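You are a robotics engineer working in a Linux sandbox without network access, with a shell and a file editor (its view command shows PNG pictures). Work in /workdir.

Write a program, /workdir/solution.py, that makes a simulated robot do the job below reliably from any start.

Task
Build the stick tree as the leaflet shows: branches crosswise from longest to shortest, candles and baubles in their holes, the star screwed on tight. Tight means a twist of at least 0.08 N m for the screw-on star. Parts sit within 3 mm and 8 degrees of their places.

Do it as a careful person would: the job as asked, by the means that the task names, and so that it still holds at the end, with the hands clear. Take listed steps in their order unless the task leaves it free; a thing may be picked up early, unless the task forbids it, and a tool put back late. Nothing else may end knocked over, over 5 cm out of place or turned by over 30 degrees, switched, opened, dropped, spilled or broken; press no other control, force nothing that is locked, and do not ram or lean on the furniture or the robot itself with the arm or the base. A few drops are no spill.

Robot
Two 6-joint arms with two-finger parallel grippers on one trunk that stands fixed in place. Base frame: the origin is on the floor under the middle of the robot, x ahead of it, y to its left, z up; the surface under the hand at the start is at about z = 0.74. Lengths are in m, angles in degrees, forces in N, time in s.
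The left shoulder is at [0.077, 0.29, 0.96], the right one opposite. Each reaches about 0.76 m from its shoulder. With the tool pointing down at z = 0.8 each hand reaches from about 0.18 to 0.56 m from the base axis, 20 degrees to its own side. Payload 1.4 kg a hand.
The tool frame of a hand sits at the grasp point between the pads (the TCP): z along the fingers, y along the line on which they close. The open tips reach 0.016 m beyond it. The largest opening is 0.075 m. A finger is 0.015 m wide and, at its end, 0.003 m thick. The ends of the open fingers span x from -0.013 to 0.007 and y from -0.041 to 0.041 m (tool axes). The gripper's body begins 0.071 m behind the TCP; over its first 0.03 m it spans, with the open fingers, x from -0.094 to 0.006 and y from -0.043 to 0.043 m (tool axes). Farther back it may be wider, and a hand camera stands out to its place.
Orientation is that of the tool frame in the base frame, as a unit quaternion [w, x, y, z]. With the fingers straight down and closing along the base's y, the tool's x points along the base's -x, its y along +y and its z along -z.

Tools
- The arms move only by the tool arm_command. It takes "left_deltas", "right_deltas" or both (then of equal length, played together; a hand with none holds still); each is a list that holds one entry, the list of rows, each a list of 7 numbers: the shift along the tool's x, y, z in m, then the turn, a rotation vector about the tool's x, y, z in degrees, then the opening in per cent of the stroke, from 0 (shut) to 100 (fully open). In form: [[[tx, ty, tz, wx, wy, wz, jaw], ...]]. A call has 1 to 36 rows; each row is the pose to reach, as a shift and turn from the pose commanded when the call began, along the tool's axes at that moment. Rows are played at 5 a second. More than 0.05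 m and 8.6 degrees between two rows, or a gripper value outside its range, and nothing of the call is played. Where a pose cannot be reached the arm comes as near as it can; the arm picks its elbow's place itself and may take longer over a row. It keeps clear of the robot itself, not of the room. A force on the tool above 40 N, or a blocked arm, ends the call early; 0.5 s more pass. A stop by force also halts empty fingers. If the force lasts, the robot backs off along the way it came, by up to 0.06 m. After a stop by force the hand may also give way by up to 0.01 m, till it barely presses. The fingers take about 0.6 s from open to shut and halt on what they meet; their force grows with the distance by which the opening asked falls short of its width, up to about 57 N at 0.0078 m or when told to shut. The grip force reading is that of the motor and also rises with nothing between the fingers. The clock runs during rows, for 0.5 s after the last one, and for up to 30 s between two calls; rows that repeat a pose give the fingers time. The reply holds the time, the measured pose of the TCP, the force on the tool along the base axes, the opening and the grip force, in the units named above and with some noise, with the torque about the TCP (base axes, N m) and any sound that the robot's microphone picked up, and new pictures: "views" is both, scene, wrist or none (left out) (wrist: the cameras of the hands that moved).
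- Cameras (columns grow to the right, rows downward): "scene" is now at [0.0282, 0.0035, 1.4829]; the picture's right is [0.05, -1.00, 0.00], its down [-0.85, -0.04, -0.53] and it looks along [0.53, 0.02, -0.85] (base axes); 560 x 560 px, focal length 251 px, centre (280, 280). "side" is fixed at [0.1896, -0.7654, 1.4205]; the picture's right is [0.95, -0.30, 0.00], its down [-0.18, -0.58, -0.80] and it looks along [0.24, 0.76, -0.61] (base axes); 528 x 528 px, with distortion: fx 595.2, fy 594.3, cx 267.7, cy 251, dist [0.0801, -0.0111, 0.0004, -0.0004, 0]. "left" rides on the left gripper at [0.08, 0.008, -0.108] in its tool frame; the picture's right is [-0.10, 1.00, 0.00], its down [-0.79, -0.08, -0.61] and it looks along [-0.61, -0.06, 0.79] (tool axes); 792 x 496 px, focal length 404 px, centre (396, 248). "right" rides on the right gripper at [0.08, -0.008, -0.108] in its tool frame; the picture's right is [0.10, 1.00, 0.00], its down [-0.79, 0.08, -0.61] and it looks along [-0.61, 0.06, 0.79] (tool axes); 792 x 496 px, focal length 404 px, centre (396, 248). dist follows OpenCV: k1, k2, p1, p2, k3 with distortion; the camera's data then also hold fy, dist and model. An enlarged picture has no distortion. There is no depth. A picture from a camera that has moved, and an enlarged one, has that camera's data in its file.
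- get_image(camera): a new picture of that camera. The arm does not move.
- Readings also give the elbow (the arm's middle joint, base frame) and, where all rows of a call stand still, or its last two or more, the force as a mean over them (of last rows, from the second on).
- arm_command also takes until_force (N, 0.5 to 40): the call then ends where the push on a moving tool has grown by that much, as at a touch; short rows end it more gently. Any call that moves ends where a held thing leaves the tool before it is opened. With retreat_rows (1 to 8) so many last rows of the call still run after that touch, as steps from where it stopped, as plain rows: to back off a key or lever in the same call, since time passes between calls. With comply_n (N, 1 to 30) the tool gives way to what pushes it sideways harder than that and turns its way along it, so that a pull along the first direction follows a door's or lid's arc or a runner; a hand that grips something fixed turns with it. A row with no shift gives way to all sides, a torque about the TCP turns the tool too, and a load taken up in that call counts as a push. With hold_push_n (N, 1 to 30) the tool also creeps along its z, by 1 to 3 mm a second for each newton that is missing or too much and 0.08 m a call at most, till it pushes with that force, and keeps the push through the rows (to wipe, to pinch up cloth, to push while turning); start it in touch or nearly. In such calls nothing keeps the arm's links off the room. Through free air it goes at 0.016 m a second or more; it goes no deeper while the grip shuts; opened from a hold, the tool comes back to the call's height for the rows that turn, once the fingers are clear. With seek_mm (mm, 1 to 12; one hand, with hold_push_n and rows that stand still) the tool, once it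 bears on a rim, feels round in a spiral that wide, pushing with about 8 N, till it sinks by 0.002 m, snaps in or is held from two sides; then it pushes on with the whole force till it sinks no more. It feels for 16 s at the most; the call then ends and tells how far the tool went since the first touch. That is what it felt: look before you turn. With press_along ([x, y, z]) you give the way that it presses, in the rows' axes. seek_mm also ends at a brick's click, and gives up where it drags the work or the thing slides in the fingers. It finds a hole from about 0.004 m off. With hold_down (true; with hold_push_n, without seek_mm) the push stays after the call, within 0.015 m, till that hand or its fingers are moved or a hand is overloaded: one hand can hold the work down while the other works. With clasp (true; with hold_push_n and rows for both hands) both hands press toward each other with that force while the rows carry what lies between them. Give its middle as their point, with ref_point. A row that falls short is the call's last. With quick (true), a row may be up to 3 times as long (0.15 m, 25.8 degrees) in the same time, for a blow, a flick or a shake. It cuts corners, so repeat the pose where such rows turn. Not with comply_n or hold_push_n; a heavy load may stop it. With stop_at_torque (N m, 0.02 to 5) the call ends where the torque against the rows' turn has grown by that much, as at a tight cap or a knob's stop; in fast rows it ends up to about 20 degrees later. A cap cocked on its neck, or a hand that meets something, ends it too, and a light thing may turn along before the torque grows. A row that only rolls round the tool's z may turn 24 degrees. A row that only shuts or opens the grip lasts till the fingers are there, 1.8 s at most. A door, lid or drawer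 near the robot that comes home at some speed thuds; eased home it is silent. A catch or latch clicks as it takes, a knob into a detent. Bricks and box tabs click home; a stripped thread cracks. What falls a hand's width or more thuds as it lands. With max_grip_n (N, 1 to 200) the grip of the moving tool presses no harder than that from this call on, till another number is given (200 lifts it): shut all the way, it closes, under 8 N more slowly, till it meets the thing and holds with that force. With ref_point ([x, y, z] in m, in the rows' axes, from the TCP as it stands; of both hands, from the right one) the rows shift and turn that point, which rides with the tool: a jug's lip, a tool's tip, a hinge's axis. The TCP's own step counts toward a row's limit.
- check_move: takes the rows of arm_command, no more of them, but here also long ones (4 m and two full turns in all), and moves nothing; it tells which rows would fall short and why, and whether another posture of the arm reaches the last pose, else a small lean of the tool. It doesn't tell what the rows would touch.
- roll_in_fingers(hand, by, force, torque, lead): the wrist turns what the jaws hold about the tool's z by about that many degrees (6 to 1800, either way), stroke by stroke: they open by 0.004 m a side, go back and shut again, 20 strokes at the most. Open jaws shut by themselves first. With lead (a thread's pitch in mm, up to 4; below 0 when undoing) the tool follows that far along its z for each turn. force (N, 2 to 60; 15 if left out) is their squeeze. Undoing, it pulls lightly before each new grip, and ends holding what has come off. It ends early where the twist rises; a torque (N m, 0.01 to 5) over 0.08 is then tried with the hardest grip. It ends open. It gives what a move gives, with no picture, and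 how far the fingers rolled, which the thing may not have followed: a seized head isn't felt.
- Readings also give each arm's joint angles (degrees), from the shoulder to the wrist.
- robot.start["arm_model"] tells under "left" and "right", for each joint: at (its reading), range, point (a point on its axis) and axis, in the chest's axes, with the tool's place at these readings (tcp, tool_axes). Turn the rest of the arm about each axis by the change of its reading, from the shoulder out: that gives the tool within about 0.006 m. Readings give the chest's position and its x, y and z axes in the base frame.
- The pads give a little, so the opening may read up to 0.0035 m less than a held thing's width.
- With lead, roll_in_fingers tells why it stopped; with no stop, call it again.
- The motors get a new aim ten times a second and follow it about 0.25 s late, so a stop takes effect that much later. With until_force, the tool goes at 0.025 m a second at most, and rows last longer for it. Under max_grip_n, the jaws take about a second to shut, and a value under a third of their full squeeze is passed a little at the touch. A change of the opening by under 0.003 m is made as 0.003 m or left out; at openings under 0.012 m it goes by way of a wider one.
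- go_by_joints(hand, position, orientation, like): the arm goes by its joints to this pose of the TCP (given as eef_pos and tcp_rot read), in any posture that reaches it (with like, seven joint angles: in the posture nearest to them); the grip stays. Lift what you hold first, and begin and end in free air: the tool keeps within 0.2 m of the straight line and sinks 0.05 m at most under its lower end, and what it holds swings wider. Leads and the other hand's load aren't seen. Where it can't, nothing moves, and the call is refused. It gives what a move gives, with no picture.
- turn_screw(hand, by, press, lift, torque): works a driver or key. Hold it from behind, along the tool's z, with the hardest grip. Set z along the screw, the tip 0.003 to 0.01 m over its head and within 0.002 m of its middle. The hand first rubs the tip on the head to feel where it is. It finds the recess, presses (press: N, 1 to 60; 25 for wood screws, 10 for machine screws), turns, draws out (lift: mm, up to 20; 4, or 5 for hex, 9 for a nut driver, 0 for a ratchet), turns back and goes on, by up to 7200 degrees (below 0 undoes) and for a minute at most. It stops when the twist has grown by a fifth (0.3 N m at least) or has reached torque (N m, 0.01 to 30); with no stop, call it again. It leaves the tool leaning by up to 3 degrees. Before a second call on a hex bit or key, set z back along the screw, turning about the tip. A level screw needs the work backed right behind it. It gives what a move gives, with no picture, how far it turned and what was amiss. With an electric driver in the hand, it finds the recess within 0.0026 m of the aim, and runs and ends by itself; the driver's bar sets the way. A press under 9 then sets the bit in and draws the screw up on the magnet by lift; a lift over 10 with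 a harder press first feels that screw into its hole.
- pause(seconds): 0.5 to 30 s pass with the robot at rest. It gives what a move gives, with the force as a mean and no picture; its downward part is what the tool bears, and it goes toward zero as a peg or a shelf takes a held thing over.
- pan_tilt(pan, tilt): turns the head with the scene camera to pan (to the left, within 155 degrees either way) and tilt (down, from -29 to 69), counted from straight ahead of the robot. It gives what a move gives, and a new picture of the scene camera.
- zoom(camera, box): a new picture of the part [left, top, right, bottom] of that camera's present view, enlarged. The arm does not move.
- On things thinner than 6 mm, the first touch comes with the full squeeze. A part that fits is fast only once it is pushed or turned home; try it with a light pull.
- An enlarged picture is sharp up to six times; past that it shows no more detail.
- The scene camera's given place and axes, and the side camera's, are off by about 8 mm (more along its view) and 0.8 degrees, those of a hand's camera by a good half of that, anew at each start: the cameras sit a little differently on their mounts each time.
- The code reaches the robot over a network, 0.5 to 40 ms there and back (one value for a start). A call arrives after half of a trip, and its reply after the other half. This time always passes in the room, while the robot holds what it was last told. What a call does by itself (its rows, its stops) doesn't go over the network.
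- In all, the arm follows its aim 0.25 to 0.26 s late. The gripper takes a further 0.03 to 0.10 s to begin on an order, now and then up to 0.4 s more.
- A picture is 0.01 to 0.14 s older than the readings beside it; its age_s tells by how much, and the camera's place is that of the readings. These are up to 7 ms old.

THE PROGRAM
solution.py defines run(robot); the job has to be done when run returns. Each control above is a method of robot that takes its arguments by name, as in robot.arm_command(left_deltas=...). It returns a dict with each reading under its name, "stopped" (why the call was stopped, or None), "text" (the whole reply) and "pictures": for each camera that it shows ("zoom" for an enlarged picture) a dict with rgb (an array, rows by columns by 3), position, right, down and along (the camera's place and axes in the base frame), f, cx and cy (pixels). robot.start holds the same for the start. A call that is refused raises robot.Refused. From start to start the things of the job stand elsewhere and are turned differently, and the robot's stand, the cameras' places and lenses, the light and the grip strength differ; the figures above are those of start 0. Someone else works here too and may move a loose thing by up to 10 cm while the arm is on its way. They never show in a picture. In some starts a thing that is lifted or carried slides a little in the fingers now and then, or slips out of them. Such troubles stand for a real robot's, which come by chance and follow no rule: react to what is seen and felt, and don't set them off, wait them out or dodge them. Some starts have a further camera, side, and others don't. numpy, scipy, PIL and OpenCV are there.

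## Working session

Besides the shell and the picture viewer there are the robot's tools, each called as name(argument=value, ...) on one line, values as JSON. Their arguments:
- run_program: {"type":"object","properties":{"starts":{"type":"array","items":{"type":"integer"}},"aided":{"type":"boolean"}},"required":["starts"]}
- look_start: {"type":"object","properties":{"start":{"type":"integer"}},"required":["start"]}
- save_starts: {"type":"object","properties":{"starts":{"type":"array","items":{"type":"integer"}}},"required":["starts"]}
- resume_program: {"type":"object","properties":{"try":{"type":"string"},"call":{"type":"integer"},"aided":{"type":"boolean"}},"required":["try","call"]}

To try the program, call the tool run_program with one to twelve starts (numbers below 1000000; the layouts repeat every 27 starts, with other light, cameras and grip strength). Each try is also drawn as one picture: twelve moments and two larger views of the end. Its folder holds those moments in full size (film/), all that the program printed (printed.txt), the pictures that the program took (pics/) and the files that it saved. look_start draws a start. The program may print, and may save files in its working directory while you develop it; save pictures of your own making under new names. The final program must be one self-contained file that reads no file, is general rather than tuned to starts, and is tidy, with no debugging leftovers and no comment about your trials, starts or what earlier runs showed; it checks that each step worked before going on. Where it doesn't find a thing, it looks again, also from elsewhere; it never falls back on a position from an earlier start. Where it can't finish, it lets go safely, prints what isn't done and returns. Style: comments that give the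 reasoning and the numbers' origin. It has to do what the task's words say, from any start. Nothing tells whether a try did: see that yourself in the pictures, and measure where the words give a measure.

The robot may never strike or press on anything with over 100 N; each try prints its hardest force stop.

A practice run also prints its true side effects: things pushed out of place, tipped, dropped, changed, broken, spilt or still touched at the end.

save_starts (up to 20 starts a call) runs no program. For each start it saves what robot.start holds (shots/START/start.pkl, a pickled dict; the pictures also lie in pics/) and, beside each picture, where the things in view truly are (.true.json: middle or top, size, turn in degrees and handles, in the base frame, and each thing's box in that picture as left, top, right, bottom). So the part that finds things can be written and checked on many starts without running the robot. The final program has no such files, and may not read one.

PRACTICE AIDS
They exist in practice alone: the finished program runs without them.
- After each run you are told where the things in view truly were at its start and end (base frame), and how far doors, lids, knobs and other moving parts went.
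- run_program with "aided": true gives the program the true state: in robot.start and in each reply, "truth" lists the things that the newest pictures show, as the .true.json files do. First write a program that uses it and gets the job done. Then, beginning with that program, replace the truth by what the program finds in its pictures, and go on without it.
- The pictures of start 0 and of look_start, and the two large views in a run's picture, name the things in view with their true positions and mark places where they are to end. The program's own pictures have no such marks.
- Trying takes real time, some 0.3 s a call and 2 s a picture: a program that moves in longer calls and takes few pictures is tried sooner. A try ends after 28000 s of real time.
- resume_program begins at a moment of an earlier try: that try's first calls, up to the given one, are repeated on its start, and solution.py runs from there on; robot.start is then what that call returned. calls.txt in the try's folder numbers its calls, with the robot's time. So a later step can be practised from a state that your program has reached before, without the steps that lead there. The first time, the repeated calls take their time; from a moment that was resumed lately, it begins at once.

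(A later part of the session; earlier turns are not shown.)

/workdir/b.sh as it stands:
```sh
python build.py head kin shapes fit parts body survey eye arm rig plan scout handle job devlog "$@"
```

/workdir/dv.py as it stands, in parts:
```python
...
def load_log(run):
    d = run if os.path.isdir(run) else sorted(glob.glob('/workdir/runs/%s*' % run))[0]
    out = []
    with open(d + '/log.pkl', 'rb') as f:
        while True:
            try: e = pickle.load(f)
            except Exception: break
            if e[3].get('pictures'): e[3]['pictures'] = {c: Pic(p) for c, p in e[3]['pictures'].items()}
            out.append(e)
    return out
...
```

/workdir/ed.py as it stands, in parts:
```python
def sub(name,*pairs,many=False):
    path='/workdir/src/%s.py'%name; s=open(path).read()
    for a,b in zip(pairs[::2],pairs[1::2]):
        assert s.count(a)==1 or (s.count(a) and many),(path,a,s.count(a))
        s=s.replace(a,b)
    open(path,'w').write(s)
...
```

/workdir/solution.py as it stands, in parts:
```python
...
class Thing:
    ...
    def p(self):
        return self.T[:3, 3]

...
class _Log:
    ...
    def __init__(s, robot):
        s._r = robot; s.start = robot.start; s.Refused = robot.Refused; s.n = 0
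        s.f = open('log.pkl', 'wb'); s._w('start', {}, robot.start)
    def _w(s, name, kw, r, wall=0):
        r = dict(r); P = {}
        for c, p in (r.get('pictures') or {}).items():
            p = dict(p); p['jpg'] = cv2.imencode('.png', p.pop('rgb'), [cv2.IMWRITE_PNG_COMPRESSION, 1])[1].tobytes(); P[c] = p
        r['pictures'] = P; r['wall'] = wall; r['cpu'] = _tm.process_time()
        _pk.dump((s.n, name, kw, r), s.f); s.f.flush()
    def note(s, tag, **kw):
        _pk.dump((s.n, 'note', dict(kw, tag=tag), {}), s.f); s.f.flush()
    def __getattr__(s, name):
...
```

```bash
cd /workdir && cat src/plan.py src/survey.py
```

```text
# ---------------------------------------------------------------- choosing how to hold a part

STAND_OFF = 0.045  # a hand comes in and leaves over this length
MEASURED = 2.0  # a hold that has been measured may be this much tighter than one that is only planned


class Hold:
    """The tool's pose T in a part's frame: turned by R, with the part's point `at` at `contact` between the pads."""

    def __init__(self, R, at, contact, width, cost):
        self.T, self.width, self.cost = pose(R, np.subtract(at, R @ contact)), width, cost


def down_to(R, at, floor, up):
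    """Where `at` lies between the pads when the fingertips are 3 mm above `floor`, measured along `up`."""
    lowest = (FINGER[:, :3] * (1, 0, 1) @ (R.T @ up) - FINGER[:, 3]).min()
    return R.T @ up * (np.dot(at, up) - floor - 0.003 + lowest)


def all_holds(name):
    """The holds for a part. Fingers that lean by some 40 degrees reach both the table and the tree, and their
    camera sees the hole, so other leans cost more; those near 90 are for setting up a part that lies."""
    if name == "rod":
        for pitch, height in itertools.product((55, 65, 75, 85, 95, 110), (0.075, 0.1, 0.125)):
            for flip in (0, 180) if pitch > 80 else (0,):
                yield Hold(tool_axes(0, pitch) @ rot_z(flip), height * UP, (-0.002, 0, 0.004 if pitch < 70 else 0.011),
                           ROD_WIDTH, abs(pitch - 55) / 30 + 10 * height)
    elif name == "candle":
        for pitch, height in itertools.product((0, 15, 30, 40, 50, 56, 62, 70, 80, 90, 110), (0.036, 0.045)):
            for flip in (0, 180) if pitch > 80 else (0,):
                deep = 0.007 if pitch < 60 and height < 0.04 else 0.012
                yield Hold(tool_axes(0, pitch) @ rot_z(flip), height * UP, (-0.002, 0, deep),
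                           CANDLE_WIDTH, (abs(pitch - 40) / 25) ** 1.5 + 100 * (height - 0.036))
    elif name == "bauble":
        middle, width, corner = BALL_CENTRE * UP, 2 * BALL_RADIUS, (0.0005, 0, 0.012)
        for pitch, roll in itertools.product((-30, -15, 0, 15, 30, 40, 50, 60, 70, 85, 100), (0, 20, -20, 40, -40)):
            cost = (abs(pitch - 40) / 35) ** 1.5 + abs(roll) / 15
            for flip in (0, 180) if pitch > 65 and not roll else (0,):
                yield Hold(tool_axes(0, pitch) @ rot_z(roll + flip), middle, (-0.0015, 0, 0.0105 if pitch < 55 else 0.0115), width, cost)
            if 15 < pitch < 70 and not roll:  # a ball that sits on a rack leaves room only for the fingertips' corners
                yield Hold(tool_axes(0, pitch), middle, corner, width, cost + 1)
        # Behind the tree the hand has to lean out sideways. Up to 42 degrees the stem passes the lower fingertip.
        for pitch, roll in itertools.product((25, 33, 40), (60, -60, 75, -75, 90, -90)):
            yield Hold(tool_axes(0, pitch) @ rot_z(roll), middle, corner, width, 2.5)
    elif name == "star":
        # It is taken across two tips. Only the level pair serves on the tree; the others are for moving it.
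        for pitch, turn, flip in itertools.product((60, 70, 80, 90, 105, 120), (0, 72, -72, 144, -144), (0, 180)):
            about = rot([0, np.radians(turn), 0])
            R = about @ tool_axes(90, pitch) @ rot_z(flip)
            at = STAR_CENTRE * UP + about[:, 2] * STAR_OUTER * math.sin(math.pi / 10)
            contact = down_to(R, at, -STAR_THICKNESS / 2, np.array([0, -1.0, 0])) * (0, 0, 1) + (-0.002, 0, 0)
            yield Hold(R, at, contact, STAR_SPAN, abs(pitch - 70) / 30 + 2 * (turn != 0))
    else:
        # It is held off its middle, as the gripper's body has to pass the rod. It may lie on its side, or so
        # close to the board's edge that only its upper half can be taken.
        ways = ((0, BRANCH_WIDTH, BRANCH_HEIGHT / 2, 0), (0, BRANCH_WIDTH, BRANCH_HEIGHT / 2 - BOARD_HEIGHT + 0.001, 1.5),
                (90, BRANCH_HEIGHT, BRANCH_WIDTH / 2, 3), (-90, BRANCH_HEIGHT, BRANCH_WIDTH / 2, 3))
        offs = [off for off in (-0.06, -0.025, 0, 0.012, 0.022, 0.035, 0.05, 0.062, 0.075, 0.088) if abs(off) < SHAPES[name].length / 2 - 0.012]
        for pitch, off, (roll, width, down, cost) in itertools.product((-30, -15, 0, 15, 22, 28, 35, 42, 50), offs, ways):
            turn = rot([np.radians(roll), 0, 0])
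            R, at = turn @ tool_axes(0, pitch), np.array([-off, 0, 0])
            contact = down_to(R, at, -down, turn[:, 2]) + R.T @ (0.006 * math.sin(np.radians(pitch)), 0, 0)
            yield Hold(R, at, contact, width, cost + abs(pitch - 38) / 30 + 15 * abs(off - 0.03))


@lru_cache(maxsize=None)
def holds(name):
    """The holds in which the part stays clear of the gripper's body, cheapest first."""
    body = PALM["left"], FINGER[FINGER[:, 2] < -0.04] * (1, 0, 1, 1)
    solids = Solids([part(name, np.eye(4))])
    return sorted((h for h in all_holds(name) if solids.gap(moved_beads(h.T, np.vstack(body))) > 0.008),
                  key=lambda h: h.cost)


@lru_cache(maxsize=None)
def twins(name, seated=False):
    """The turns that leave a part as it is. A star that is being seated may face any way."""
    step = 90 if name == "rod" else 5 if name == "candle" and seated else 15 if name in ("candle", "bauble") or seated and name == "star" else 180
    return [pose(rot_z(a)) for a in range(0, 360, step)]


def way_out(tool):
    """Halfway between up and back along the fingers, and parallel to the pads."""
    way = UP - tool[:3, 2]
    return unit(way - tool[:3, 1] * (way @ tool[:3, 1]))


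def stand_off(tool, length=STAND_OFF):
    return shifted(tool, length * way_out(tool))


class Reach:
    """An arm at a spot: the part's pose T, how far each finger stands off it when open, and what that costs."""

    def __init__(self, arm, hold, spot, T, play, cost):
        self.arm, self.hold, self.T, self.play, self.cost = arm, hold, T, play, cost
        self.lift, self.swing = spot.lift, spot.swing
        self.opening = min(FULL_OPENING, hold.width + 2 * max(play, 0.0018))  # the least step of the jaws is 3 mm

    def tools(self):
        """Poses that the tool passes through there."""
        tool = self.T @ self.hold.T
        return ([stand_off(tool)] + [shifted(tool, h * UP) for h in np.arange(0, self.lift + 0.03, 0.02)] +
                [self.T @ pose(rot_z(-a)) @ self.hold.T for a in range(15, self.swing + 1, 15)])


def tightness(solids, beads, tool):
    """Below 1 where there is room: the fingertips need 1.3 mm, and what is farther from them more, up to 10 mm."""
    need = np.minimum(0.0008 + 0.035 * np.linalg.norm(beads[:, :3] - tool[:3, 3], axis=1), 0.01)
    return float((need / np.maximum(solids.gaps(beads), 1e-6)).max())


class Spot:
    """Where a hand is to take or leave a part: at one of `poses`, held `lift` higher on the way, and turned
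    there clockwise by `swing` degrees."""

    def __init__(self, name, poses, lift, solids, seated=False, swing=0):
        self.name, self.lift, self.solids, self.swing, self.known = name, lift, solids, swing, {}
        self.poses = [(T @ turn, i) for i, T in enumerate(poses) for turn in twins(name, seated)
                      if solids["left"].gap(moved_beads(shifted(T @ turn, lift * UP), SHAPES[name].beads)) > 0.001]

    def reach(self, arm, hold):
        if (arm, hold) not in self.known:
            self.known[arm, hold] = self.cheapest(arm, hold)
        return self.known[arm, hold]

    def cheapest(self, arm, hold, tightest=1.0):
        """The best way for an arm to come here with a hold and to leave again, or None. Later poses cost more."""
        options, solids, best = [], self.solids[arm.hand], None
        for T, rank in self.poses:
            tool = T @ hold.T
            qs = [arm.solve(tool) if tool[2, 2] < 0.2 else None]
            if arm.room(qs[0]) > 3:
                qs += [arm.solve(stand_off(tool)), arm.solve(shifted(tool, self.lift * UP))]
                qs += [arm.solve(T @ pose(rot_z(-a)) @ hold.T) for a in range(30, self.swing + 1, 30)]
                room = min(map(arm.room, qs))
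                # With the wrist bent far to a side two joints nearly line up, and small moves need large turns.
                if room > 3:
                    options.append((6 / room + 0.3 / math.cos(max(abs(qs[0][4]), abs(qs[-1][4]))) ** 2 + 0.5 * rank, T, tool, qs))
        for cost, T, tool, qs in sorted(options, key=lambda o: o[0]):
            whole = None
            for play in (0.0006, 0.002, 0.004, 0.008):
                carried = hand_beads(arm.hand, min(FULL_OPENING, hold.width + 2 * play))
                tight = tightness(solids, moved_beads(tool, carried), tool)
                if tight > tightest or best and cost + 0.25 + 3 * max(tight, whole or 0) ** 2 > best.cost - 0.1:
                    break
                whole = whole or max(tightness(solids, arm.beads(q, carried), arm.tool(q))
                                     for q in qs + [(qs[0] + qs[1]) / 2, (qs[0] + qs[2]) / 2])
                total = cost + 0.002 / max(play, 0.001) + 3 * max(tight, whole) ** 2
                if whole < tightest and (best is None or total < best.cost):
                    best = Reach(arm, hold, self, T, play, total)
        return best


def best_move(arms, *spots, limit=16.0):
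    """The cheapest arm and hold that serve at all the spots: its cost and a Reach for each spot, or None."""
    best = None
    for hold, arm in itertools.product(holds(spots[0].name), arms):
        cost, found = hold.cost, []
        for spot in spots:
            # No spot costs less than 0.7, which saves trying most holds.
            reach = spot.reach(arm, hold) if cost + 0.7 * (len(spots) - len(found)) < limit else None
            if reach is None:
                break
            found.append(reach)
            cost += reach.cost
        if len(found) == len(spots) and cost < limit:
            best, limit = (cost, *found), cost
    return best
# ---------------------------------------------------------------- finding the parts

BOARD_TOP = 0.749  # the task gives the table at 0.74; the arms' calibration takes up any difference


def stitched(pictures):
    """Enlarged pictures from one camera as one picture, blended where they overlap."""
    f = pictures[0]["f"]
    spans = np.array([[-p["cx"], -p["cy"], p["rgb"].shape[1] - p["cx"], p["rgb"].shape[0] - p["cy"]]
                      for p in pictures]) * [[f / p["f"]] for p in pictures]
    corner = spans[:, :2].min(0)
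    size = tuple(int(v) for v in spans[:, 2:].max(0) - corner)
    total = np.zeros((size[1], size[0], 4), np.float32)
    for picture, span in zip(pictures, spans):
        ramps = [np.minimum(np.arange(1, n + 1), np.arange(n, 0, -1)) for n in picture["rgb"].shape[:2]]
        weight = np.outer(*ramps).astype(np.float32)[..., None]
        k = f / picture["f"]
        move = np.column_stack([k * np.eye(2), span[:2] - corner + (k - 1) / 2])
        total += cv2.warpAffine(np.dstack([picture["rgb"] * weight, weight]), move, size)
    rgb = np.rint(total[..., :3] / np.maximum(total[..., 3:], 1e-6)).astype(np.uint8)
    return dict(pictures[0], rgb=rgb, cx=-corner[0], cy=-corner[1])


def patches(mask, least):
    """The pixels (column, row) of each connected patch with at least so many, largest first."""
    count, labels, stats, _ = cv2.connectedComponentsWithStats(mask.astype(np.uint8))
    found = []
    for i in sorted(range(1, count), key=lambda i: -stats[i, 4]):
        x, y, w, h, area = stats[i]
        if area >= least:
            found.append(np.argwhere(labels[y:y + h, x:x + w] == i)[:, ::-1] + (x, y))
    return found


def silhouettes(view, things, grow=0):
    """The pixels that the things cover."""
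    mask = np.zeros(view.rgb.shape[:2], np.uint8)
    for thing in things:
        for corners in thing.shape.corners:
            uv, depth = view.project(apply(thing.T, corners))
            if depth.min() > 0.02:
                cv2.fillConvexPoly(mask, cv2.convexHull(np.rint(uv).astype(np.int32)), 1)
    return cv2.dilate(mask, np.ones((2 * grow + 1,) * 2, np.uint8)) > 0


def agreement(traces):
    """The share of all the traces' points that lie on a clear colour step."""
    weights = [t.weight.sum() for t in traces]
    return float(np.dot(weights, [t.agreement() for t in traces]) / max(sum(weights), 8))


def best_fit(views, guesses, others, search, keep=3):
    """The guess that suits the views best once it is fitted, with its agreement."""
    if len(guesses) > keep:
        def promise(guess):
            traces = [Trace(view, guess, others, max(4, view.pixels(search / 2, guess.p)), 5) for view in views]
            return sum(t.weight.sum() * t.best_shift(1)[1] for t in traces if t.n) / max(8, sum(t.weight.sum() for t in traces))
        guesses = sorted(guesses, key=promise, reverse=True)[:keep]
    scores = []
    for guess in guesses:
        before, pairs = guess.T, [(view, guess) for view in views]
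        scores.append(agreement(fit(pairs, others, search, (3, 2, 1.2), 5)) - 0.006 * surprise(guess, before))
    return guesses[int(np.argmax(scores))], max(scores)


def find_foot(view):
    """The foot's pose from the red patch that comes nearest to its plate's size, or None."""
    found = []
    for pixels in patches(paint_match(view.soft, "red") > 0.5, 100):
        (x, y), sides, angle = cv2.minAreaRect(view.on_level(pixels, BOARD_TOP + 0.018)[:, :2].astype(np.float32))
        found.append((abs(np.array(sides) - 0.118).max(), pose(rot_z(wrap(angle, 90)), (x, y, BOARD_TOP))))
    misfit, T = min(found, key=lambda f: f[0], default=(1, None))
    return T if misfit < 0.025 else None


class Bench:
    """All that is known of the table: what is fixed, the loose parts and the parts that are built in."""

    def __init__(self, frame):
        self.frame = frame
        self.fixed = fixtures(frame)
        self.room = [surroundings(frame), robot_stand()]
        self.foot = part("foot", frame.copy(), None)
        self.loose, self.built = [], []
        # Ways through free air keep over the height of a lying part, in case one is not known.
        self.carpet = Thing(Shape().box((1.2, 3.0), -0.3, BRANCH_HEIGHT, (0.385, 0)), frame)

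    def things(self, but=()):
        return [t for t in self.fixed + [self.foot] + self.built + self.loose if not any(t is b for b in but)]

    def floor(self, p):
        """The height of the board or table under a point."""
        x, y, _ = apply(inv(self.frame), p)
        return BOARD_TOP if -0.170 < x < 0.149 and abs(y) < 0.4 else BOARD_TOP - BOARD_HEIGHT

    def on_floor(self, view, uv, height):
        """Where a sight line is `height` above the board or table."""
        return view.on_level(uv, self.floor(view.on_level(uv, BOARD_TOP + height)) + height)

    def on_table(self, p):
        x, y, _ = apply(inv(self.frame), p)
        return -0.26 < x < 0.45 and abs(y) < 0.75 and not (x > 0.26 and -0.03 < y < 0.43)  # not on the leaflet

    def rack_holes(self):
        """Each hole's rack, and the pose of an ornament in it."""
        return [(rack, rack.T @ pose(None, (0, y, RACK_HEIGHT - STEM_LENGTH)))
                for rack in self.fixed if rack.name == "rack" for y in RACK_HOLES]

    def unexplained(self, view, mask, least, covers):
        """Patches in a mask, of at least `least` square metres, that no known thing accounts for."""
        found = []
        for pixels in patches(mask & ~silhouettes(view, [t for t in self.things() if t.name != "board"], 2), 12):
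            p = view.on_level(pixels.mean(0), BOARD_TOP + 0.01)
            area = len(pixels) * (np.linalg.norm(p - view.camera.p) / view.f) ** 2
            ahead = (p - view.camera.p) @ view.camera.T[:3, 2] > 0
            if ahead and area > least and self.on_table(p) and not hidden(view.camera.p, p[None], covers, 0)[0]:
                found.append((pixels, area))
        return found

    def branch_guesses(self, view, names, covers):
        """For each square hole in green, and each green patch, the branches that could lie there."""
        for pixels, _ in self.unexplained(view, paint_match(view.soft, "green") > 0.5, 4e-4, covers):
            mask = np.zeros(view.rgb.shape[:2], np.uint8)
            mask[pixels[:, 1], pixels[:, 0]] = 1
            filled = np.zeros_like(mask)
            cv2.drawContours(filled, cv2.findContours(mask, cv2.RETR_EXTERNAL, cv2.CHAIN_APPROX_SIMPLE)[0], -1, 1, -1)
            scale = view.f / np.linalg.norm(view.on_level(pixels.mean(0), BOARD_TOP) - view.camera.p)
            dark = (filled > 0) & (view.soft[..., 1] < 0.5 * np.percentile(view.soft[mask > 0, 1], 70))
            holes = [h.mean(0) for h in patches(dark, 6e-5 * scale ** 2) if np.ptp(h, axis=0).max() < 0.024 * scale]
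            for seed, height in [(h, BRANCH_HEIGHT) for h in holes] + [(pixels.mean(0), 0.013)]:
                # Its heading is the one along which a strip stays green farthest to both sides.
                p = view.on_level(seed, BOARD_TOP + height)
                yaws, steps = np.radians(np.arange(0, 180, 1.5)), np.arange(-0.14, 0.1401, 0.002)
                along = np.column_stack([np.cos(yaws), np.sin(yaws), 0 * yaws])[:, None, None]
                strip = p + along * steps[:, None, None] + np.cross(UP, along) * np.array([-0.009, 0.009])[:, None]
                uv = np.clip(np.rint(view.project(strip)[0]).astype(int), 0, view.size - 1)
                green = filled[uv[..., 1], uv[..., 0]].all(2)
                reach = np.array([side[:, len(steps) // 2:].cumprod(1).sum(1) for side in (green, green[:, ::-1])])
                best = np.flatnonzero(reach.sum(0) >= reach.sum(0).max() - 2)
                yaw = np.degrees(np.angle(np.exp(2j * yaws[best]).sum()) / 2)
                lengths = 0.004 * reach[:, best].max(1) - 0.006
                rolls = (0,) if height == BRANCH_HEIGHT else (0, np.pi / 2)
                yield [part(name, pose(rot_z(yaw) @ rot([roll, 0, 0]), (*p[:2], BOARD_TOP + 0.009)))
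                       for name in names for roll in rolls if abs(SHAPES[name].length - lengths).min() < 0.02]

    def bauble_guesses(self, view, uv):
        """A bauble whose ball shows at a pixel stands on its stem, or lies with the stem any way round."""
        lying, middle = resting("bauble")[0], BALL_CENTRE * UP
        turns = [(np.eye(3), BALL_CENTRE)] + [(rot_z(yaw) @ lying, BALL_RADIUS) for yaw in range(0, 360, 15)]
        return [part("bauble", pose(R, self.on_floor(view, uv, height) - R @ middle), FOUND_LYING if i else FOUND)
                for i, (R, height) in enumerate(turns)]

    def find_stem(self, view, bauble, covers):
        """From afar a bauble's thin stem hardly shows. Settle from a close view which way it points."""
        guesses = self.bauble_guesses(view, view.project(apply(bauble.T, BALL_CENTRE * UP))[0])
        best, score = best_fit([view], guesses, self.things([bauble]) + covers, 0.004, 6)
        if score > bauble.score + 0.03 and best.T[:3, 2] @ bauble.T[:3, 2] < 0.98:
            bauble.T, bauble.score, bauble.doubt = best.T, score, FOUND

    def guesses(self, view, kind, names, covers):
        """Groups of poses, each group for one place where a part of this kind may be."""
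        if kind == "branch":
            yield from self.branch_guesses(view, names, covers)
        elif kind == "rod":
            yield [part(kind, self.fixed[0].T.copy(), SEATED)]
        elif kind == "candle":
            yield from ([part(kind, T, SEATED)] for _, T in self.rack_holes())
        elif kind == "bauble":
            for pixels, area in self.unexplained(view, paint_match(view.soft, "red") > 0.5, 0.8e-4, covers):
                if area < 6e-4:
                    yield self.bauble_guesses(view, pixels.mean(0))
        elif kind == "star":
            # In bright light the star is as pale as the wood, but always yellower than what is round it.
            yellow = np.clip(view.soft[..., :2].min(2) - view.soft[..., 2], 0, 255).astype(np.uint8)
            mask = yellow > cv2.medianBlur(yellow, 2 * int(0.08 * view.f) + 1) + 22.0
            for pixels, area in self.unexplained(view, mask, 4e-4, covers):
                p = self.on_floor(view, pixels.mean(0), 0.010) - 0.004 * UP
                turns = [rot_z(yaw) @ LYING @ rot_z(90) for yaw in range(0, 360, 12)]
                if area < 25e-4:
                    yield [part(kind, pose(R, p - 0.032 * R[:, 2])) for R in turns]

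    def find_tree(self, view, covers, least=0.002):
        """Follow the foot, with all that is built on it, if it has gone farther than `least`. Returns the fit's score."""
        tries = []
        for search, turn in ((0.004, 0), (0.004, -8), (0.03, 0), (0.03, -25), (0.03, 25), (0.11, 0)):
            move = turned(np.eye(4), np.radians(turn) * UP, self.foot.p)
            foot = part("foot", move @ self.foot.T, ((search, search, 0.0001), (0.02, 0.02, 5)))
            riders = [Thing(t.shape, move @ t.T, carrier=foot) for t in self.built]
            tries.append((agreement(fit([(view, foot)], riders + self.fixed + covers, search, (5, 3, 2, 1.2), 5)), foot.T))
            if tries[-1][0] > 0.7:
                break
        score, T = max(tries, key=lambda t: t[0])
        far, turn = gap(T, self.foot.T)
        if score > 0.45 and max(far, turn / 1000) > least:  # a degree moves its edges by a millimetre
            for thing in self.built:
                thing.T, thing.doubt = T @ inv(self.foot.T) @ thing.T, TOUCHED
            self.foot.T, self.foot.doubt = T, SLID
        return score

    def look_over(self, view, wanted, covers):
        """Bring the parts up to date from a view. `wanted` names all that should lie about."""
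        covers = covers + self.room[1:]
        self.find_tree(view, covers)
        for thing in list(self.loose):
            trace, = fit([(view, thing.copy(NUDGED))], self.things([thing]) + covers, 0, (1.5,), 5)
            if trace.n > 0.4 * trace.expected > 0 and trace.agreement() < (0.45 if thing.name == "bauble" else 0.7):
                self.loose.remove(thing)
        for kind in ("branch", "star", "bauble", "candle", "rod"):
            for _ in range(2):  # a part that lies against another shows better once that one is known
                missing = [name for name in self.missing(wanted) if name.startswith(kind)]
                groups = self.guesses(view, kind, sorted(set(missing)), covers) if missing else ()
                found = [best_fit([view], group, self.things() + covers, 0.004, 4) for group in groups if group]
                for thing, score in sorted(found, key=lambda f: -f[1]):
                    if score > 0.45 and thing.name in missing and not self.taken(thing):
                        thing.score = score
                        self.loose.append(thing)
                        missing.remove(thing.name)

    def missing(self, wanted):
        return list((Counter(wanted) - Counter(t.name for t in self.loose)).elements())

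    def taken(self, thing):
        """Whether another part already fills this one's middle."""
        middle = np.append(apply(thing.T, thing.shape.beads[:, :3].mean(0)), 0)[None]
        return bool(self.loose + self.built) and Solids(self.loose + self.built).gap(middle) < 0.001
```

```bash
cd /workdir && cat ed.py lk.py tr.py rp.py build.py; df -h /workdir; du -sh runs
```

```text
def sub(name,*pairs,many=False):
    path='/workdir/src/%s.py'%name; s=open(path).read()
    for a,b in zip(pairs[::2],pairs[1::2]):
        assert s.count(a)==1 or (s.count(a) and many),(path,a,s.count(a))
        s=s.replace(a,b)
    open(path,'w').write(s)
def cut(name,start,end,new):
    path='/workdir/src/%s.py'%name; s=open(path).read(); a=s.index(start); b=s.index(end,a+1) if end else len(s)
    open(path,'w').write(s[:a]+new+s[b:])
"""lk.py RUN scale cols n[:cam[:x0,y0,x1,y1]] ...  overlay of the look that ended at call n (cam = index of view); prefix r = raw"""
from dv import *
load_src('head','kin','shapes','fit','parts','body','survey',g=globals())
L=load_log(sys.argv[1]); scale=float(sys.argv[2]); cols=int(sys.argv[3]); ims=[]
def look_pictures(L,n):
    i=[k for k,e in enumerate(L) if e[1]=='note' and e[2]['tag']=='look' and e[0]==n][0]; rec=L[i][2]; out=[]
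    for name,pts,T in rec['views']:
        if name in HANDS: p=[e for e in L[:i] if name in (e[3].get('pictures') or {})][-1][3]['pictures'][name]; p=dict(p,rgb=p['rgb'])
        else:
            Z=[]
            for e in L[:i][::-1]:
                if e[1]=='zoom': Z.insert(0,dict(e[3]['pictures']['zoom'],rgb=e[3]['pictures']['zoom']['rgb']))
                elif Z: break
            p=stitched(Z)
        out.append((name,p,pts,T))
    return out,rec
for a in sys.argv[4:]:
    raw=a[0]=='r'; a=a.lstrip('r').split(':'); V,rec=look_pictures(L,int(a[0]))
    for k,(name,p,pts,T) in enumerate(V):
        if len(a)>1 and a[1] and int(a[1])!=k: continue
        box=list(map(int,a[2].split(','))) if len(a)>2 else [0,0,p['rgb'].shape[1],p['rgb'].shape[0]]
        im=cv2.resize(p['rgb'][box[1]:box[3],box[0]:box[2]],None,fx=scale,fy=scale,interpolation=cv2.INTER_CUBIC if scale>1 else cv2.INTER_AREA).copy()
        for u,v,g in [] if raw else pts: cv2.circle(im,(int(((u-box[0]+.5)*scale-.5)*16),int(((v-box[1]+.5)*scale-.5)*16)),16,(0,255,255) if g else (255,0,255),-1,cv2.LINE_AA,4)
        cv2.putText(im,'%s %s'%(a[0],name),(4,16),0,0.55,(255,255,0),2); ims.append(im)
sheet(ims,cols=cols)
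"""tr.py RUN [name] : changes of the truth over a run"""
from dv import *
L=load_log(sys.argv[1]); pat=sys.argv[2] if len(sys.argv)>2 else ''; lo=int(sys.argv[3]) if len(sys.argv)>3 else 0; hi=int(sys.argv[4]) if len(sys.argv)>4 else 99999; seen={}
for e in L:
    k={}
    for x in e[3].get('truth') or []:
        key=(x['name'].split()[-1],round(max(x['size']),3)); 
        if key[0] in('candle','bauble'): key=key+(tuple(np.round(x['centre'],2)),)
        v=(x['centre'],x['yaw'],x['tilt'])
        if pat in str(key) and (key not in seen or np.abs(np.subtract(seen[key][0],v[0])).max()>0.0015 or abs(seen[key][1]-v[1])>1.5 or abs(seen[key][2]-v[2])>1):
            if lo<=e[0]<=hi: print(e[0],e[1],key[:2],*v)
            seen[key]=v
"""replay helpers: a fake robot that answers picture calls from a log"""
from dv import *
import types
load_src('head','kin','shapes','fit','parts','body','survey','eye','arm','rig','plan','scout','handle','job','devlog',g=globals())
DEV.out=sys.stdout
def P(p): return dict(p,rgb=p['rgb'])
def zooms(L,n):
    Z=[]
    for e in [x for x in L if x[0]<=n and x[1]!='note'][::-1]:
        if e[1]=='zoom': Z.insert(0,P(e[3]['pictures']['zoom']))
        elif Z: break
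    return stitched(Z)
def state(run,tag):
    return DEV.load(Job,None,sorted(glob.glob('/workdir/runs/%s*/state_%s_*.pkl'%(run,tag)))[0])
import sys
parts=sys.argv[1:]
open('solution.py','w').write('\n\n'.join(open('src/%s.py'%p).read().strip('\n')+'\n' for p in parts))
import py_compile; py_compile.compile('solution.py',doraise=True)
Filesystem      Size  Used Avail Use% Mounted on
/dev/vda        252G  2.1G   80G   3% /
507M	runs
```

```bash
cd /workdir && python - <<'E'
from ed import *
sub('devlog',"s.f = open('log.pkl', 'wb'); s._w('start', {}, robot.start)","s.part = 0; s.f = open('log00.pkl', 'wb'); s._w('start', {}, robot.start)",
"cv2.imencode('.png', p.pop('rgb'), [cv2.IMWRITE_PNG_COMPRESSION, 1])","cv2.imencode('.jpg', p.pop('rgb'), [cv2.IMWRITE_JPEG_QUALITY, 95, cv2.IMWRITE_JPEG_SAMPLING_FACTOR, cv2.IMWRITE_JPEG_SAMPLING_FACTOR_444])",
"        _pk.dump((s.n, name, kw, r), s.f); s.f.flush()\n","        _pk.dump((s.n, name, kw, r), s.f); s.f.flush()\n        if s.f.tell() > 30e6: s.f.close(); s.part += 1; s.f = open('log%02d.pkl' % s.part, 'wb')\n")
s=open('dv.py').read()
s=s.replace("""    with open(d + '/log.pkl', 'rb') as f:
        while True:""","""    for name in sorted(glob.glob(d + '/log*.pkl')):
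        f = open(name, 'rb')
        while True:""")
open('dv.py','w').write(s)
import cv2; print(cv2.__version__, cv2.IMWRITE_JPEG_SAMPLING_FACTOR_444)
E
sh b.sh xa && wc solution.py
```

```text
4.12.0 1118481
  2583  17413 137463 solution.py
```

run_program(starts=[0,12,18,9], aided=true)

```text
start 0: the program ran to its end; ended at 654 s after 380 calls; force stops 0; side effects: none; picture: runs/023_start0/film.png
truly, at the start (base frame, m): square trunk rod middle [0.574, 0.075, 0.855], turned -90.0 degrees; tree branch middle [0.449, 0.262, 0.759], turned -90.0 degrees; tree branch middle [0.509, -0.262, 0.759], turned -90.0 degrees; tree branch middle [0.394, -0.296, 0.759], turned 101.0 degrees; tree branch middle [0.505, 0.351, 0.759], turned -88.0 degrees; tree branch middle [0.308, 0.357, 0.759], turned -131.0 degrees; tree branch middle [0.41, -0.091, 0.759], turned 5.0 degrees; tree branch middle [0.3, -0.312, 0.759], turned -50.0 degrees; tree branch middle [0.282, -0.012, 0.759], turned -54.0 degrees; wooden candle middle [0.572, 0.165, 0.783], turned -90.0 degrees; wooden candle middle [0.572, -0.165, 0.783], turned -90.0 degrees; wooden candle middle [0.572, 0.22, 0.783], turned -90.0 degrees; wooden candle middle [0.572, -0.22, 0.783], turned -90.0 degrees; wooden bauble middle [0.593, -0.043, 0.764], turned -40.0 degrees; wooden bauble middle [0.603, -0.222, 0.755], turned 79.0 degrees; wooden bauble middle [0.4, 0.227, 0.764], turned 155.0 degrees
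truly, at the end (base frame, m): square trunk rod middle [0.448, -0.001, 0.875], turned -91.0 degrees; tree branch middle [0.448, -0.001, 0.819], turned -89.0 degrees; tree branch middle [0.448, -0.001, 0.839], turned -180.0 degrees; tree branch middle [0.448, -0.001, 0.859], turned 90.0 degrees; tree branch middle [0.448, -0.001, 0.879], turned 0.0 degrees; tree branch middle [0.447, -0.001, 0.899], turned 91.0 degrees; tree branch middle [0.447, 0.0, 0.919], turned -1.0 degrees; tree branch middle [0.447, -0.001, 0.939], turned -91.0 degrees; tree branch middle [0.282, -0.012, 0.759], turned -54.0 degrees; wooden candle middle [0.572, 0.165, 0.783], turned -90.0 degrees; wooden candle middle [0.572, -0.165, 0.783], turned -90.0 degrees; wooden candle middle [0.572, 0.22, 0.783], turned -90.0 degrees; wooden candle middle [0.572, -0.22, 0.783], turned -90.0 degrees; wooden bauble middle [0.593, -0.043, 0.764], turned -40.0 degrees; wooden bauble middle [0.603, -0.222, 0.755], turned 79.0 degrees; wooden bauble middle [0.471, -0.366, 0.764], turned -106.0 degrees
FAILED an arm fell short ['branch 8', 'candle', 'candle', 'candle', 'candle', 'bauble', 'bauble', 'bauble', 'bauble', 'star']

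start 12: the program ran to its end; ended at 255 s after 115 calls; force stops 0; side effects: none; picture: runs/023_start12/film.png
truly, at the start (base frame, m): square trunk rod middle [0.574, 0.075, 0.855], turned -90.0 degrees; tree branch middle [0.314, 0.001, 0.759], turned 77.0 degrees; tree branch middle [0.509, -0.262, 0.759], turned -90.0 degrees; tree branch middle [0.389, -0.262, 0.759], turned -90.0 degrees; tree branch middle [0.474, 0.391, 0.759], turned 74.0 degrees; tree branch middle [0.33, 0.223, 0.759], turned -118.0 degrees; tree branch middle [0.282, -0.309, 0.759], turned 59.0 degrees; tree branch middle [0.304, -0.188, 0.759], turned -159.0 degrees; tree branch middle [0.546, 0.409, 0.757], turned -80.0 degrees; wooden candle middle [0.572, 0.165, 0.783], turned -90.0 degrees; wooden candle middle [0.572, -0.165, 0.783], turned -90.0 degrees; wooden candle middle [0.572, 0.22, 0.783], turned -90.0 degrees; wooden candle middle [0.572, -0.22, 0.783], turned -90.0 degrees; wooden bauble middle [0.363, 0.382, 0.764], turned -115.0 degrees; wooden bauble middle [0.445, -0.115, 0.764], turned 172.0 degrees; wooden bauble middle [0.532, 0.029, 0.764], turned 145.0 degrees
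truly, at the end (base frame, m): square trunk rod middle [0.574, 0.075, 0.855], turned -90.0 degrees; tree branch middle [0.314, 0.001, 0.759], turned 77.0 degrees; tree branch middle [0.509, -0.262, 0.759], turned -90.0 degrees; tree branch middle [0.389, -0.262, 0.759], turned -90.0 degrees; tree branch middle [0.474, 0.391, 0.759], turned 74.0 degrees; tree branch middle [0.33, 0.223, 0.759], turned -118.0 degrees; tree branch middle [0.282, -0.309, 0.759], turned 59.0 degrees; tree branch middle [0.304, -0.188, 0.759], turned -159.0 degrees; tree branch middle [0.546, 0.409, 0.757], turned -80.0 degrees; wooden candle middle [0.572, 0.165, 0.783], turned -90.0 degrees; wooden candle middle [0.572, -0.165, 0.783], turned -90.0 degrees; wooden candle middle [0.572, 0.22, 0.783], turned -90.0 degrees; wooden candle middle [0.572, -0.22, 0.783], turned -90.0 degrees; wooden bauble middle [0.363, 0.382, 0.764], turned -115.0 degrees; wooden bauble middle [0.445, -0.115, 0.764], turned 172.0 degrees; wooden bauble middle [0.532, 0.029, 0.764], turned 145.0 degrees
FAILED the bauble is not where it was ['rod', 'branch 1', 'branch 2', 'branch 3', 'branch 4', 'branch 5', 'branch 6', 'branch 7', 'branch 8', 'candle', 'candle', 'candle', 'candle', 'bauble', 'bauble', 'bauble', 'bauble', 'star']

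start 18: the program ran to its end; ended at 837 s after 536 calls; force stops 0; side effects: tree candle1 is still touched; picture: runs/023_start18/film.png
truly, at the start (base frame, m): square trunk rod middle [0.624, 0.025, 0.855], turned -90.0 degrees; tree branch middle [0.499, 0.212, 0.759], turned -90.0 degrees; tree branch middle [0.559, -0.312, 0.759], turned -90.0 degrees; tree branch middle [0.439, -0.312, 0.759], turned -90.0 degrees; tree branch middle [0.559, 0.212, 0.759], turned -90.0 degrees; tree branch middle [0.36, 0.05, 0.759], turned 131.0 degrees; tree branch middle [0.331, -0.172, 0.759], turned 123.0 degrees; tree branch middle [0.346, -0.295, 0.759], turned 7.0 degrees; tree branch middle [0.388, 0.176, 0.759], turned -57.0 degrees; wooden candle middle [0.622, 0.115, 0.783], turned -90.0 degrees; wooden candle middle [0.622, -0.215, 0.783], turned -90.0 degrees; wooden candle middle [0.622, 0.17, 0.783], turned -90.0 degrees; wooden candle middle [0.622, -0.27, 0.783], turned -90.0 degrees; wooden bauble middle [0.45, 0.085, 0.764], turned -122.0 degrees; wooden bauble middle [0.611, -0.18, 0.764], turned 83.0 degrees; wooden bauble middle [0.418, 0.322, 0.764], turned 50.0 degrees
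truly, at the end (base frame, m): square trunk rod middle [0.5, -0.051, 0.875], turned -92.0 degrees; tree branch middle [0.5, -0.052, 0.819], turned -90.0 degrees; tree branch middle [0.5, -0.051, 0.839], turned -5.0 degrees; tree branch middle [0.5, -0.051, 0.859], turned 85.0 degrees; tree branch middle [0.5, -0.051, 0.879], turned -5.0 degrees; tree branch middle [0.499, -0.051, 0.899], turned 85.0 degrees; tree branch middle [0.499, -0.051, 0.919], turned 175.0 degrees; tree branch middle [0.499, -0.051, 0.939], turned -95.0 degrees; tree branch middle [0.499, -0.052, 0.959], turned -5.0 degrees; wooden candle middle [0.622, 0.115, 0.783], turned -90.0 degrees; wooden candle middle [0.259, -0.413, 0.98], turned -101.0 degrees; wooden candle middle [0.622, 0.17, 0.783], turned -90.0 degrees; wooden candle middle [0.399, -0.042, 0.868], turned -98.0 degrees; wooden bauble middle [0.45, 0.085, 0.764], turned -122.0 degrees; wooden bauble middle [0.611, -0.18, 0.764], turned 83.0 degrees; wooden bauble middle [0.418, 0.322, 0.764], turned 50.0 degrees
FAILED a straight way is out of the right arm's reach ['candle', 'candle', 'candle', 'bauble', 'bauble', 'bauble', 'bauble', 'star']

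start 9: the program ran to its end; ended at 984 s after 631 calls; force stops 0; side effects: none; picture: runs/023_start9/film.png
truly, at the start (base frame, m): square trunk rod middle [0.574, 0.025, 0.855], turned -90.0 degrees; tree branch middle [0.427, 0.317, 0.759], turned 87.0 degrees; tree branch middle [0.515, -0.27, 0.759], turned 94.0 degrees; tree branch middle [0.389, -0.312, 0.759], turned -90.0 degrees; tree branch middle [0.509, 0.212, 0.759], turned -90.0 degrees; tree branch middle [0.303, 0.277, 0.759], turned 84.0 degrees; tree branch middle [0.449, -0.312, 0.759], turned -90.0 degrees; tree branch middle [0.306, -0.32, 0.759], turned -161.0 degrees; tree branch middle [0.308, 0.03, 0.759], turned 59.0 degrees; wooden candle middle [0.572, 0.115, 0.783], turned -90.0 degrees; wooden candle middle [0.572, -0.215, 0.783], turned -90.0 degrees; wooden candle middle [0.572, 0.17, 0.783], turned -90.0 degrees; wooden candle middle [0.572, -0.27, 0.783], turned -90.0 degrees; wooden bauble middle [0.536, -0.091, 0.764], turned 45.0 degrees; wooden bauble middle [0.65, -0.388, 0.748], turned -104.0 degrees; wooden bauble middle [0.381, 0.255, 0.764], turned -115.0 degrees
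truly, at the end (base frame, m): square trunk rod middle [0.449, -0.05, 0.875], turned -91.0 degrees; tree branch middle [0.449, -0.05, 0.819], turned -91.0 degrees; tree branch middle [0.448, -0.05, 0.839], turned -1.0 degrees; tree branch middle [0.449, -0.05, 0.859], turned -91.0 degrees; tree branch middle [0.448, -0.05, 0.879], turned -2.0 degrees; tree branch middle [0.448, -0.05, 0.899], turned 88.0 degrees; tree branch middle [0.448, -0.05, 0.919], turned 178.0 degrees; tree branch middle [0.448, -0.05, 0.939], turned 88.0 degrees; tree branch middle [0.448, -0.05, 0.959], turned -2.0 degrees; wooden candle middle [0.447, -0.164, 0.848], turned 2.0 degrees; wooden candle middle [0.347, -0.049, 0.868], turned -106.0 degrees; wooden candle middle [0.452, 0.064, 0.848], turned -162.0 degrees; wooden candle middle [0.55, -0.052, 0.868], turned -4.0 degrees; wooden bauble middle [0.536, -0.091, 0.764], turned 45.0 degrees; wooden bauble middle [0.65, -0.388, 0.748], turned -104.0 degrees; wooden bauble middle [0.381, 0.255, 0.764], turned -115.0 degrees
FAILED the bauble is not where it was ['bauble', 'bauble', 'bauble', 'bauble', 'star']
```

```bash
cd /workdir; for s in 0 12 18 9; do echo == $s; grep -n -E "TROUBLE|endangered|shift|put down" runs/023_start$s/dev.txt | cut -c1-200; done; ls -la runs/023_start0 | head -20
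```

```text
== 0
40:[44] endangered star [0.6   0.022 0.757] False
65:[71] endangered star [0.6   0.022 0.757] False
101:[110] endangered star [0.6   0.022 0.757] False
130:[142] endangered star [0.6   0.022 0.757] False
159:[173] endangered star [0.6   0.022 0.757] False
189:[205] endangered star [0.6   0.022 0.757] False
216:[234] endangered star [0.6   0.022 0.757] False
228:[244] TROUBLE no free way for the right arm
230:[245] TROUBLE no free way for the right arm
232:[246] TROUBLE no free way for the right arm
234:[247] TROUBLE no free way for the right arm
236:[248] TROUBLE no free way for the right arm
238:[249] TROUBLE no free way for the right arm
243:[257] put down branch 6 score 0.98 off 0.0011 0.1 
246:[261] endangered star [0.6   0.022 0.757] False
247:[261] endangered bauble [ 0.596 -0.059  0.743] False
273:[289] endangered star [0.599 0.022 0.757] False
274:[289] endangered bauble [ 0.596 -0.059  0.743] False
309:[326] endangered star [0.599 0.022 0.757] False
310:[326] endangered bauble [ 0.596 -0.059  0.743] False
313:[328] TROUBLE an arm fell short
316:[334] endangered star [0.599 0.022 0.757] False
317:[334] endangered bauble [ 0.596 -0.059  0.743] False
319:[335] TROUBLE an arm fell short
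322:[341] endangered star [0.599 0.022 0.757] False
323:[341] endangered bauble [ 0.596 -0.059  0.743] False
325:[342] TROUBLE an arm fell short
328:[348] endangered star [0.599 0.022 0.757] False
329:[348] endangered bauble [ 0.596 -0.059  0.743] False
331:[349] TROUBLE an arm fell short
334:[355] endangered star [0.599 0.022 0.757] False
335:[355] endangered bauble [ 0.596 -0.059  0.743] False
337:[356] TROUBLE an arm fell short
340:[362] endangered star [0.599 0.022 0.757] False
341:[362] endangered bauble [ 0.596 -0.059  0.743] False
343:[363] TROUBLE an arm fell short
346:[369] endangered star [0.599 0.022 0.757] False
347:[369] endangered bauble [ 0.596 -0.059  0.743] False
349:[370] TROUBLE an arm fell short
352:[376] endangered star [0.599 0.022 0.757] False
353:[376] endangered bauble [ 0.596 -0.059  0.743] False
355:[377] TROUBLE an arm fell short
== 12
40:[44] endangered star [ 0.603 -0.108  0.757] True
41:[44] shift star right [ 0.603 -0.108  0.757] [ 0.41  -0.216  0.757] 
55:[62] put down star score 0.94 off 0.0029 2.9 
56:[62] endangered bauble [ 0.461 -0.124  0.754] True
57:[62] shift bauble right [ 0.461 -0.124  0.754] [ 0.563 -0.33   0.751] rack
60:[64] TROUBLE the bauble lies otherwise than it seemed
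63:[69] endangered bauble [ 0.463 -0.122  0.752] True
64:[69] shift bauble right [ 0.463 -0.122  0.752] [ 0.563 -0.33   0.751] rack
67:[71] TROUBLE the bauble is not where it was
70:[76] endangered bauble [0.551 0.036 0.752] True
71:[76] shift bauble left [0.551 0.036 0.752] [0.32  0.366 0.752] 
74:[79] TROUBLE the bauble is not where it was
77:[84] endangered bauble [ 0.463 -0.121  0.752] True
78:[84] shift bauble right [ 0.463 -0.121  0.752] [ 0.563 -0.33   0.751] rack
81:[86] TROUBLE the bauble is not where it was
84:[91] endangered bauble [0.552 0.035 0.752] False
85:[91] endangered bauble [ 0.464 -0.117  0.752] True
86:[91] shift bauble right [ 0.464 -0.117  0.752] [ 0.563 -0.33   0.751] rack
89:[93] TROUBLE the bauble is not where it was
92:[98] endangered bauble [0.552 0.035 0.752] False
93:[98] endangered bauble [ 0.463 -0.121  0.752] True
94:[98] shift bauble right [ 0.463 -0.121  0.752] [ 0.563 -0.33   0.751] rack
97:[100] TROUBLE the bauble is not where it was
100:[105] endangered bauble [0.552 0.035 0.752] False
101:[105] endangered bauble [ 0.463 -0.121  0.752] True
102:[105] shift bauble right [ 0.463 -0.121  0.752] [ 0.563 -0.33   0.751] rack
105:[107] TROUBLE the bauble is not where it was
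108:[112] endangered bauble [0.552 0.035 0.752] False
109:[112] endangered bauble [ 0.464 -0.117  0.752] True
110:[112] shift bauble right [ 0.464 -0.117  0.752] [ 0.563 -0.33   0.751] rack
113:[114] TROUBLE the bauble is not where it was
== 18
40:[44] endangered bauble [ 0.774 -0.006  0.743] False
73:[81] endangered bauble [ 0.774 -0.006  0.743] False
78:[84] TROUBLE the branch 1 is not where it was
81:[89] endangered bauble [0.753 0.014 0.743] False
137:[150] endangered bauble [0.753 0.014 0.743] False
166:[182] endangered bauble [0.769 0.023 0.743] False
194:[213] endangered bauble [0.769 0.023 0.743] False
228:[250] endangered bauble [0.769 0.022 0.743] False
238:[259] TROUBLE the branch 5 slipped out of the fingers
241:[266] endangered bauble [0.753 0.014 0.743] False
242:[266] endangered bauble [ 0.751 -0.014  0.743] False
281:[309] endangered bauble [0.753 0.014 0.743] False
282:[309] endangered bauble [ 0.751 -0.014  0.743] False
292:[318] TROUBLE the branch 6 slipped out of the fingers
295:[325] endangered bauble [0.753 0.014 0.743] False
296:[325] endangered bauble [ 0.751 -0.014  0.743] False
337:[366] endangered bauble [0.771 0.022 0.743] False
338:[366] endangered bauble [ 0.751 -0.014  0.743] False
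356:[380] TROUBLE the branch 7 sits badly in the fingers
361:[389] put down branch 7 score 1.00 off 0.0030 0.4 
364:[393] endangered bauble [ 0.751 -0.014  0.743] False
365:[393] endangered bauble [0.752 0.014 0.743] False
378:[404] TROUBLE the fingers do not get round the branch 7
381:[409] endangered bauble [ 0.751 -0.014  0.743] False
382:[409] endangered bauble [0.752 0.014 0.743] False
407:[436] endangered bauble [ 0.751 -0.014  0.743] False
408:[436] endangered bauble [0.752 0.014 0.743] False
436:[466] endangered bauble [ 0.751 -0.014  0.743] False
437:[466] endangered bauble [0.752 0.014 0.743] False
465:[495] endangered bauble [ 0.751 -0.014  0.743] False
466:[495] endangered bauble [0.752 0.014 0.743] False
502:[527] TROUBLE a straight way is out of the right arm's reach
503:[528] TROUBLE a straight way is out of the right arm's reach
504:[529] TROUBLE a straight way is out of the right arm's reach
505:[530] TROUBLE a straight way is out of the right arm's reach
506:[531] TROUBLE a straight way is out of the right arm's reach
507:[532] TROUBLE a straight way is out of the right arm's reach
508:[533] TROUBLE a straight way is out of the right arm's reach
509:[534] TROUBLE a straight way is out of the right arm's reach
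== 9
40:[44] endangered bauble [ 0.557 -0.092  0.752] True
41:[44] shift bauble right [ 0.557 -0.092  0.752] [ 0.559 -0.322  0.751] rack
44:[46] TROUBLE the bauble lies otherwise than it seemed
47:[54] endangered bauble [ 0.663 -0.389  0.742] False
72:[81] endangered bauble [ 0.663 -0.389  0.742] False
101:[114] endangered bauble [ 0.663 -0.39   0.742] False
134:[150] endangered bauble [ 0.663 -0.389  0.742] False
178:[199] endangered bauble [ 0.663 -0.388  0.742] False
206:[229] endangered bauble [ 0.663 -0.388  0.742] False
233:[258] endangered bauble [ 0.663 -0.388  0.742] False
262:[289] endangered bauble [ 0.663 -0.388  0.742] False
289:[319] endangered bauble [ 0.663 -0.388  0.742] False
294:[323] TROUBLE the branch 8 is not where it was
297:[331] endangered bauble [ 0.663 -0.388  0.742] False
324:[360] endangered bauble [ 0.663 -0.388  0.742] False
426:[457] TROUBLE a straight way is out of the right arm's reach
430:[466] endangered bauble [ 0.663 -0.388  0.742] False
461:[498] endangered bauble [ 0.663 -0.388  0.742] False
492:[530] endangered bauble [ 0.664 -0.388  0.742] False
521:[560] TROUBLE the bauble lies otherwise than it seemed
527:[570] TROUBLE the bauble is not where it was
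533:[580] TROUBLE the bauble is not where it was
539:[590] TROUBLE the bauble is not where it was
545:[600] TROUBLE the bauble is not where it was
551:[610] TROUBLE the bauble is not where it was
557:[620] TROUBLE the bauble is not where it was
563:[630] TROUBLE the bauble is not where it was
total 22040
drwxr-xr-x  4 agent agent     4096 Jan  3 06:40 .
drwxr-xr-x 42 agent agent     4096 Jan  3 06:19 ..
-rw-r--r--  1 agent agent     8367 Jan  1  1970 calls.txt
-rw-r--r--  1 agent agent    26666 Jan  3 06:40 dev.txt
drwxr-xr-x  2 agent agent     4096 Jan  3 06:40 film
-rw-r--r--  1 agent agent  1108600 Jan  1  1970 film.png
-rw-r--r--  1 agent agent 20654063 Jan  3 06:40 log00.pkl
drwxr-xr-x  2 agent agent    12288 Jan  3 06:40 pics
-rw-r--r--  1 agent agent      126 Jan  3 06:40 printed.txt
-rw-r--r--  1 agent agent   137463 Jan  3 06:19 solution.py
-rw-r--r--  1 agent agent    63460 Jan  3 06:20 state_awake_44.pkl
-rw-r--r--  1 agent agent    64278 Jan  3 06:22 state_n1_71.pkl
-rw-r--r--  1 agent agent    64280 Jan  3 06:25 state_n2_110.pkl
-rw-r--r--  1 agent agent    64440 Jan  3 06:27 state_n3_142.pkl
-rw-r--r--  1 agent agent    64441 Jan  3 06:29 state_n4_173.pkl
-rw-r--r--  1 agent agent    64442 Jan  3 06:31 state_n5_205.pkl
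-rw-r--r--  1 agent agent    64443 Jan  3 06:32 state_n6_234.pkl
-rw-r--r--  1 agent agent    63897 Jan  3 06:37 state_n7_289.pkl
-rw-r--r--  1 agent agent    63898 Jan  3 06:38 state_n8_326.pkl
```

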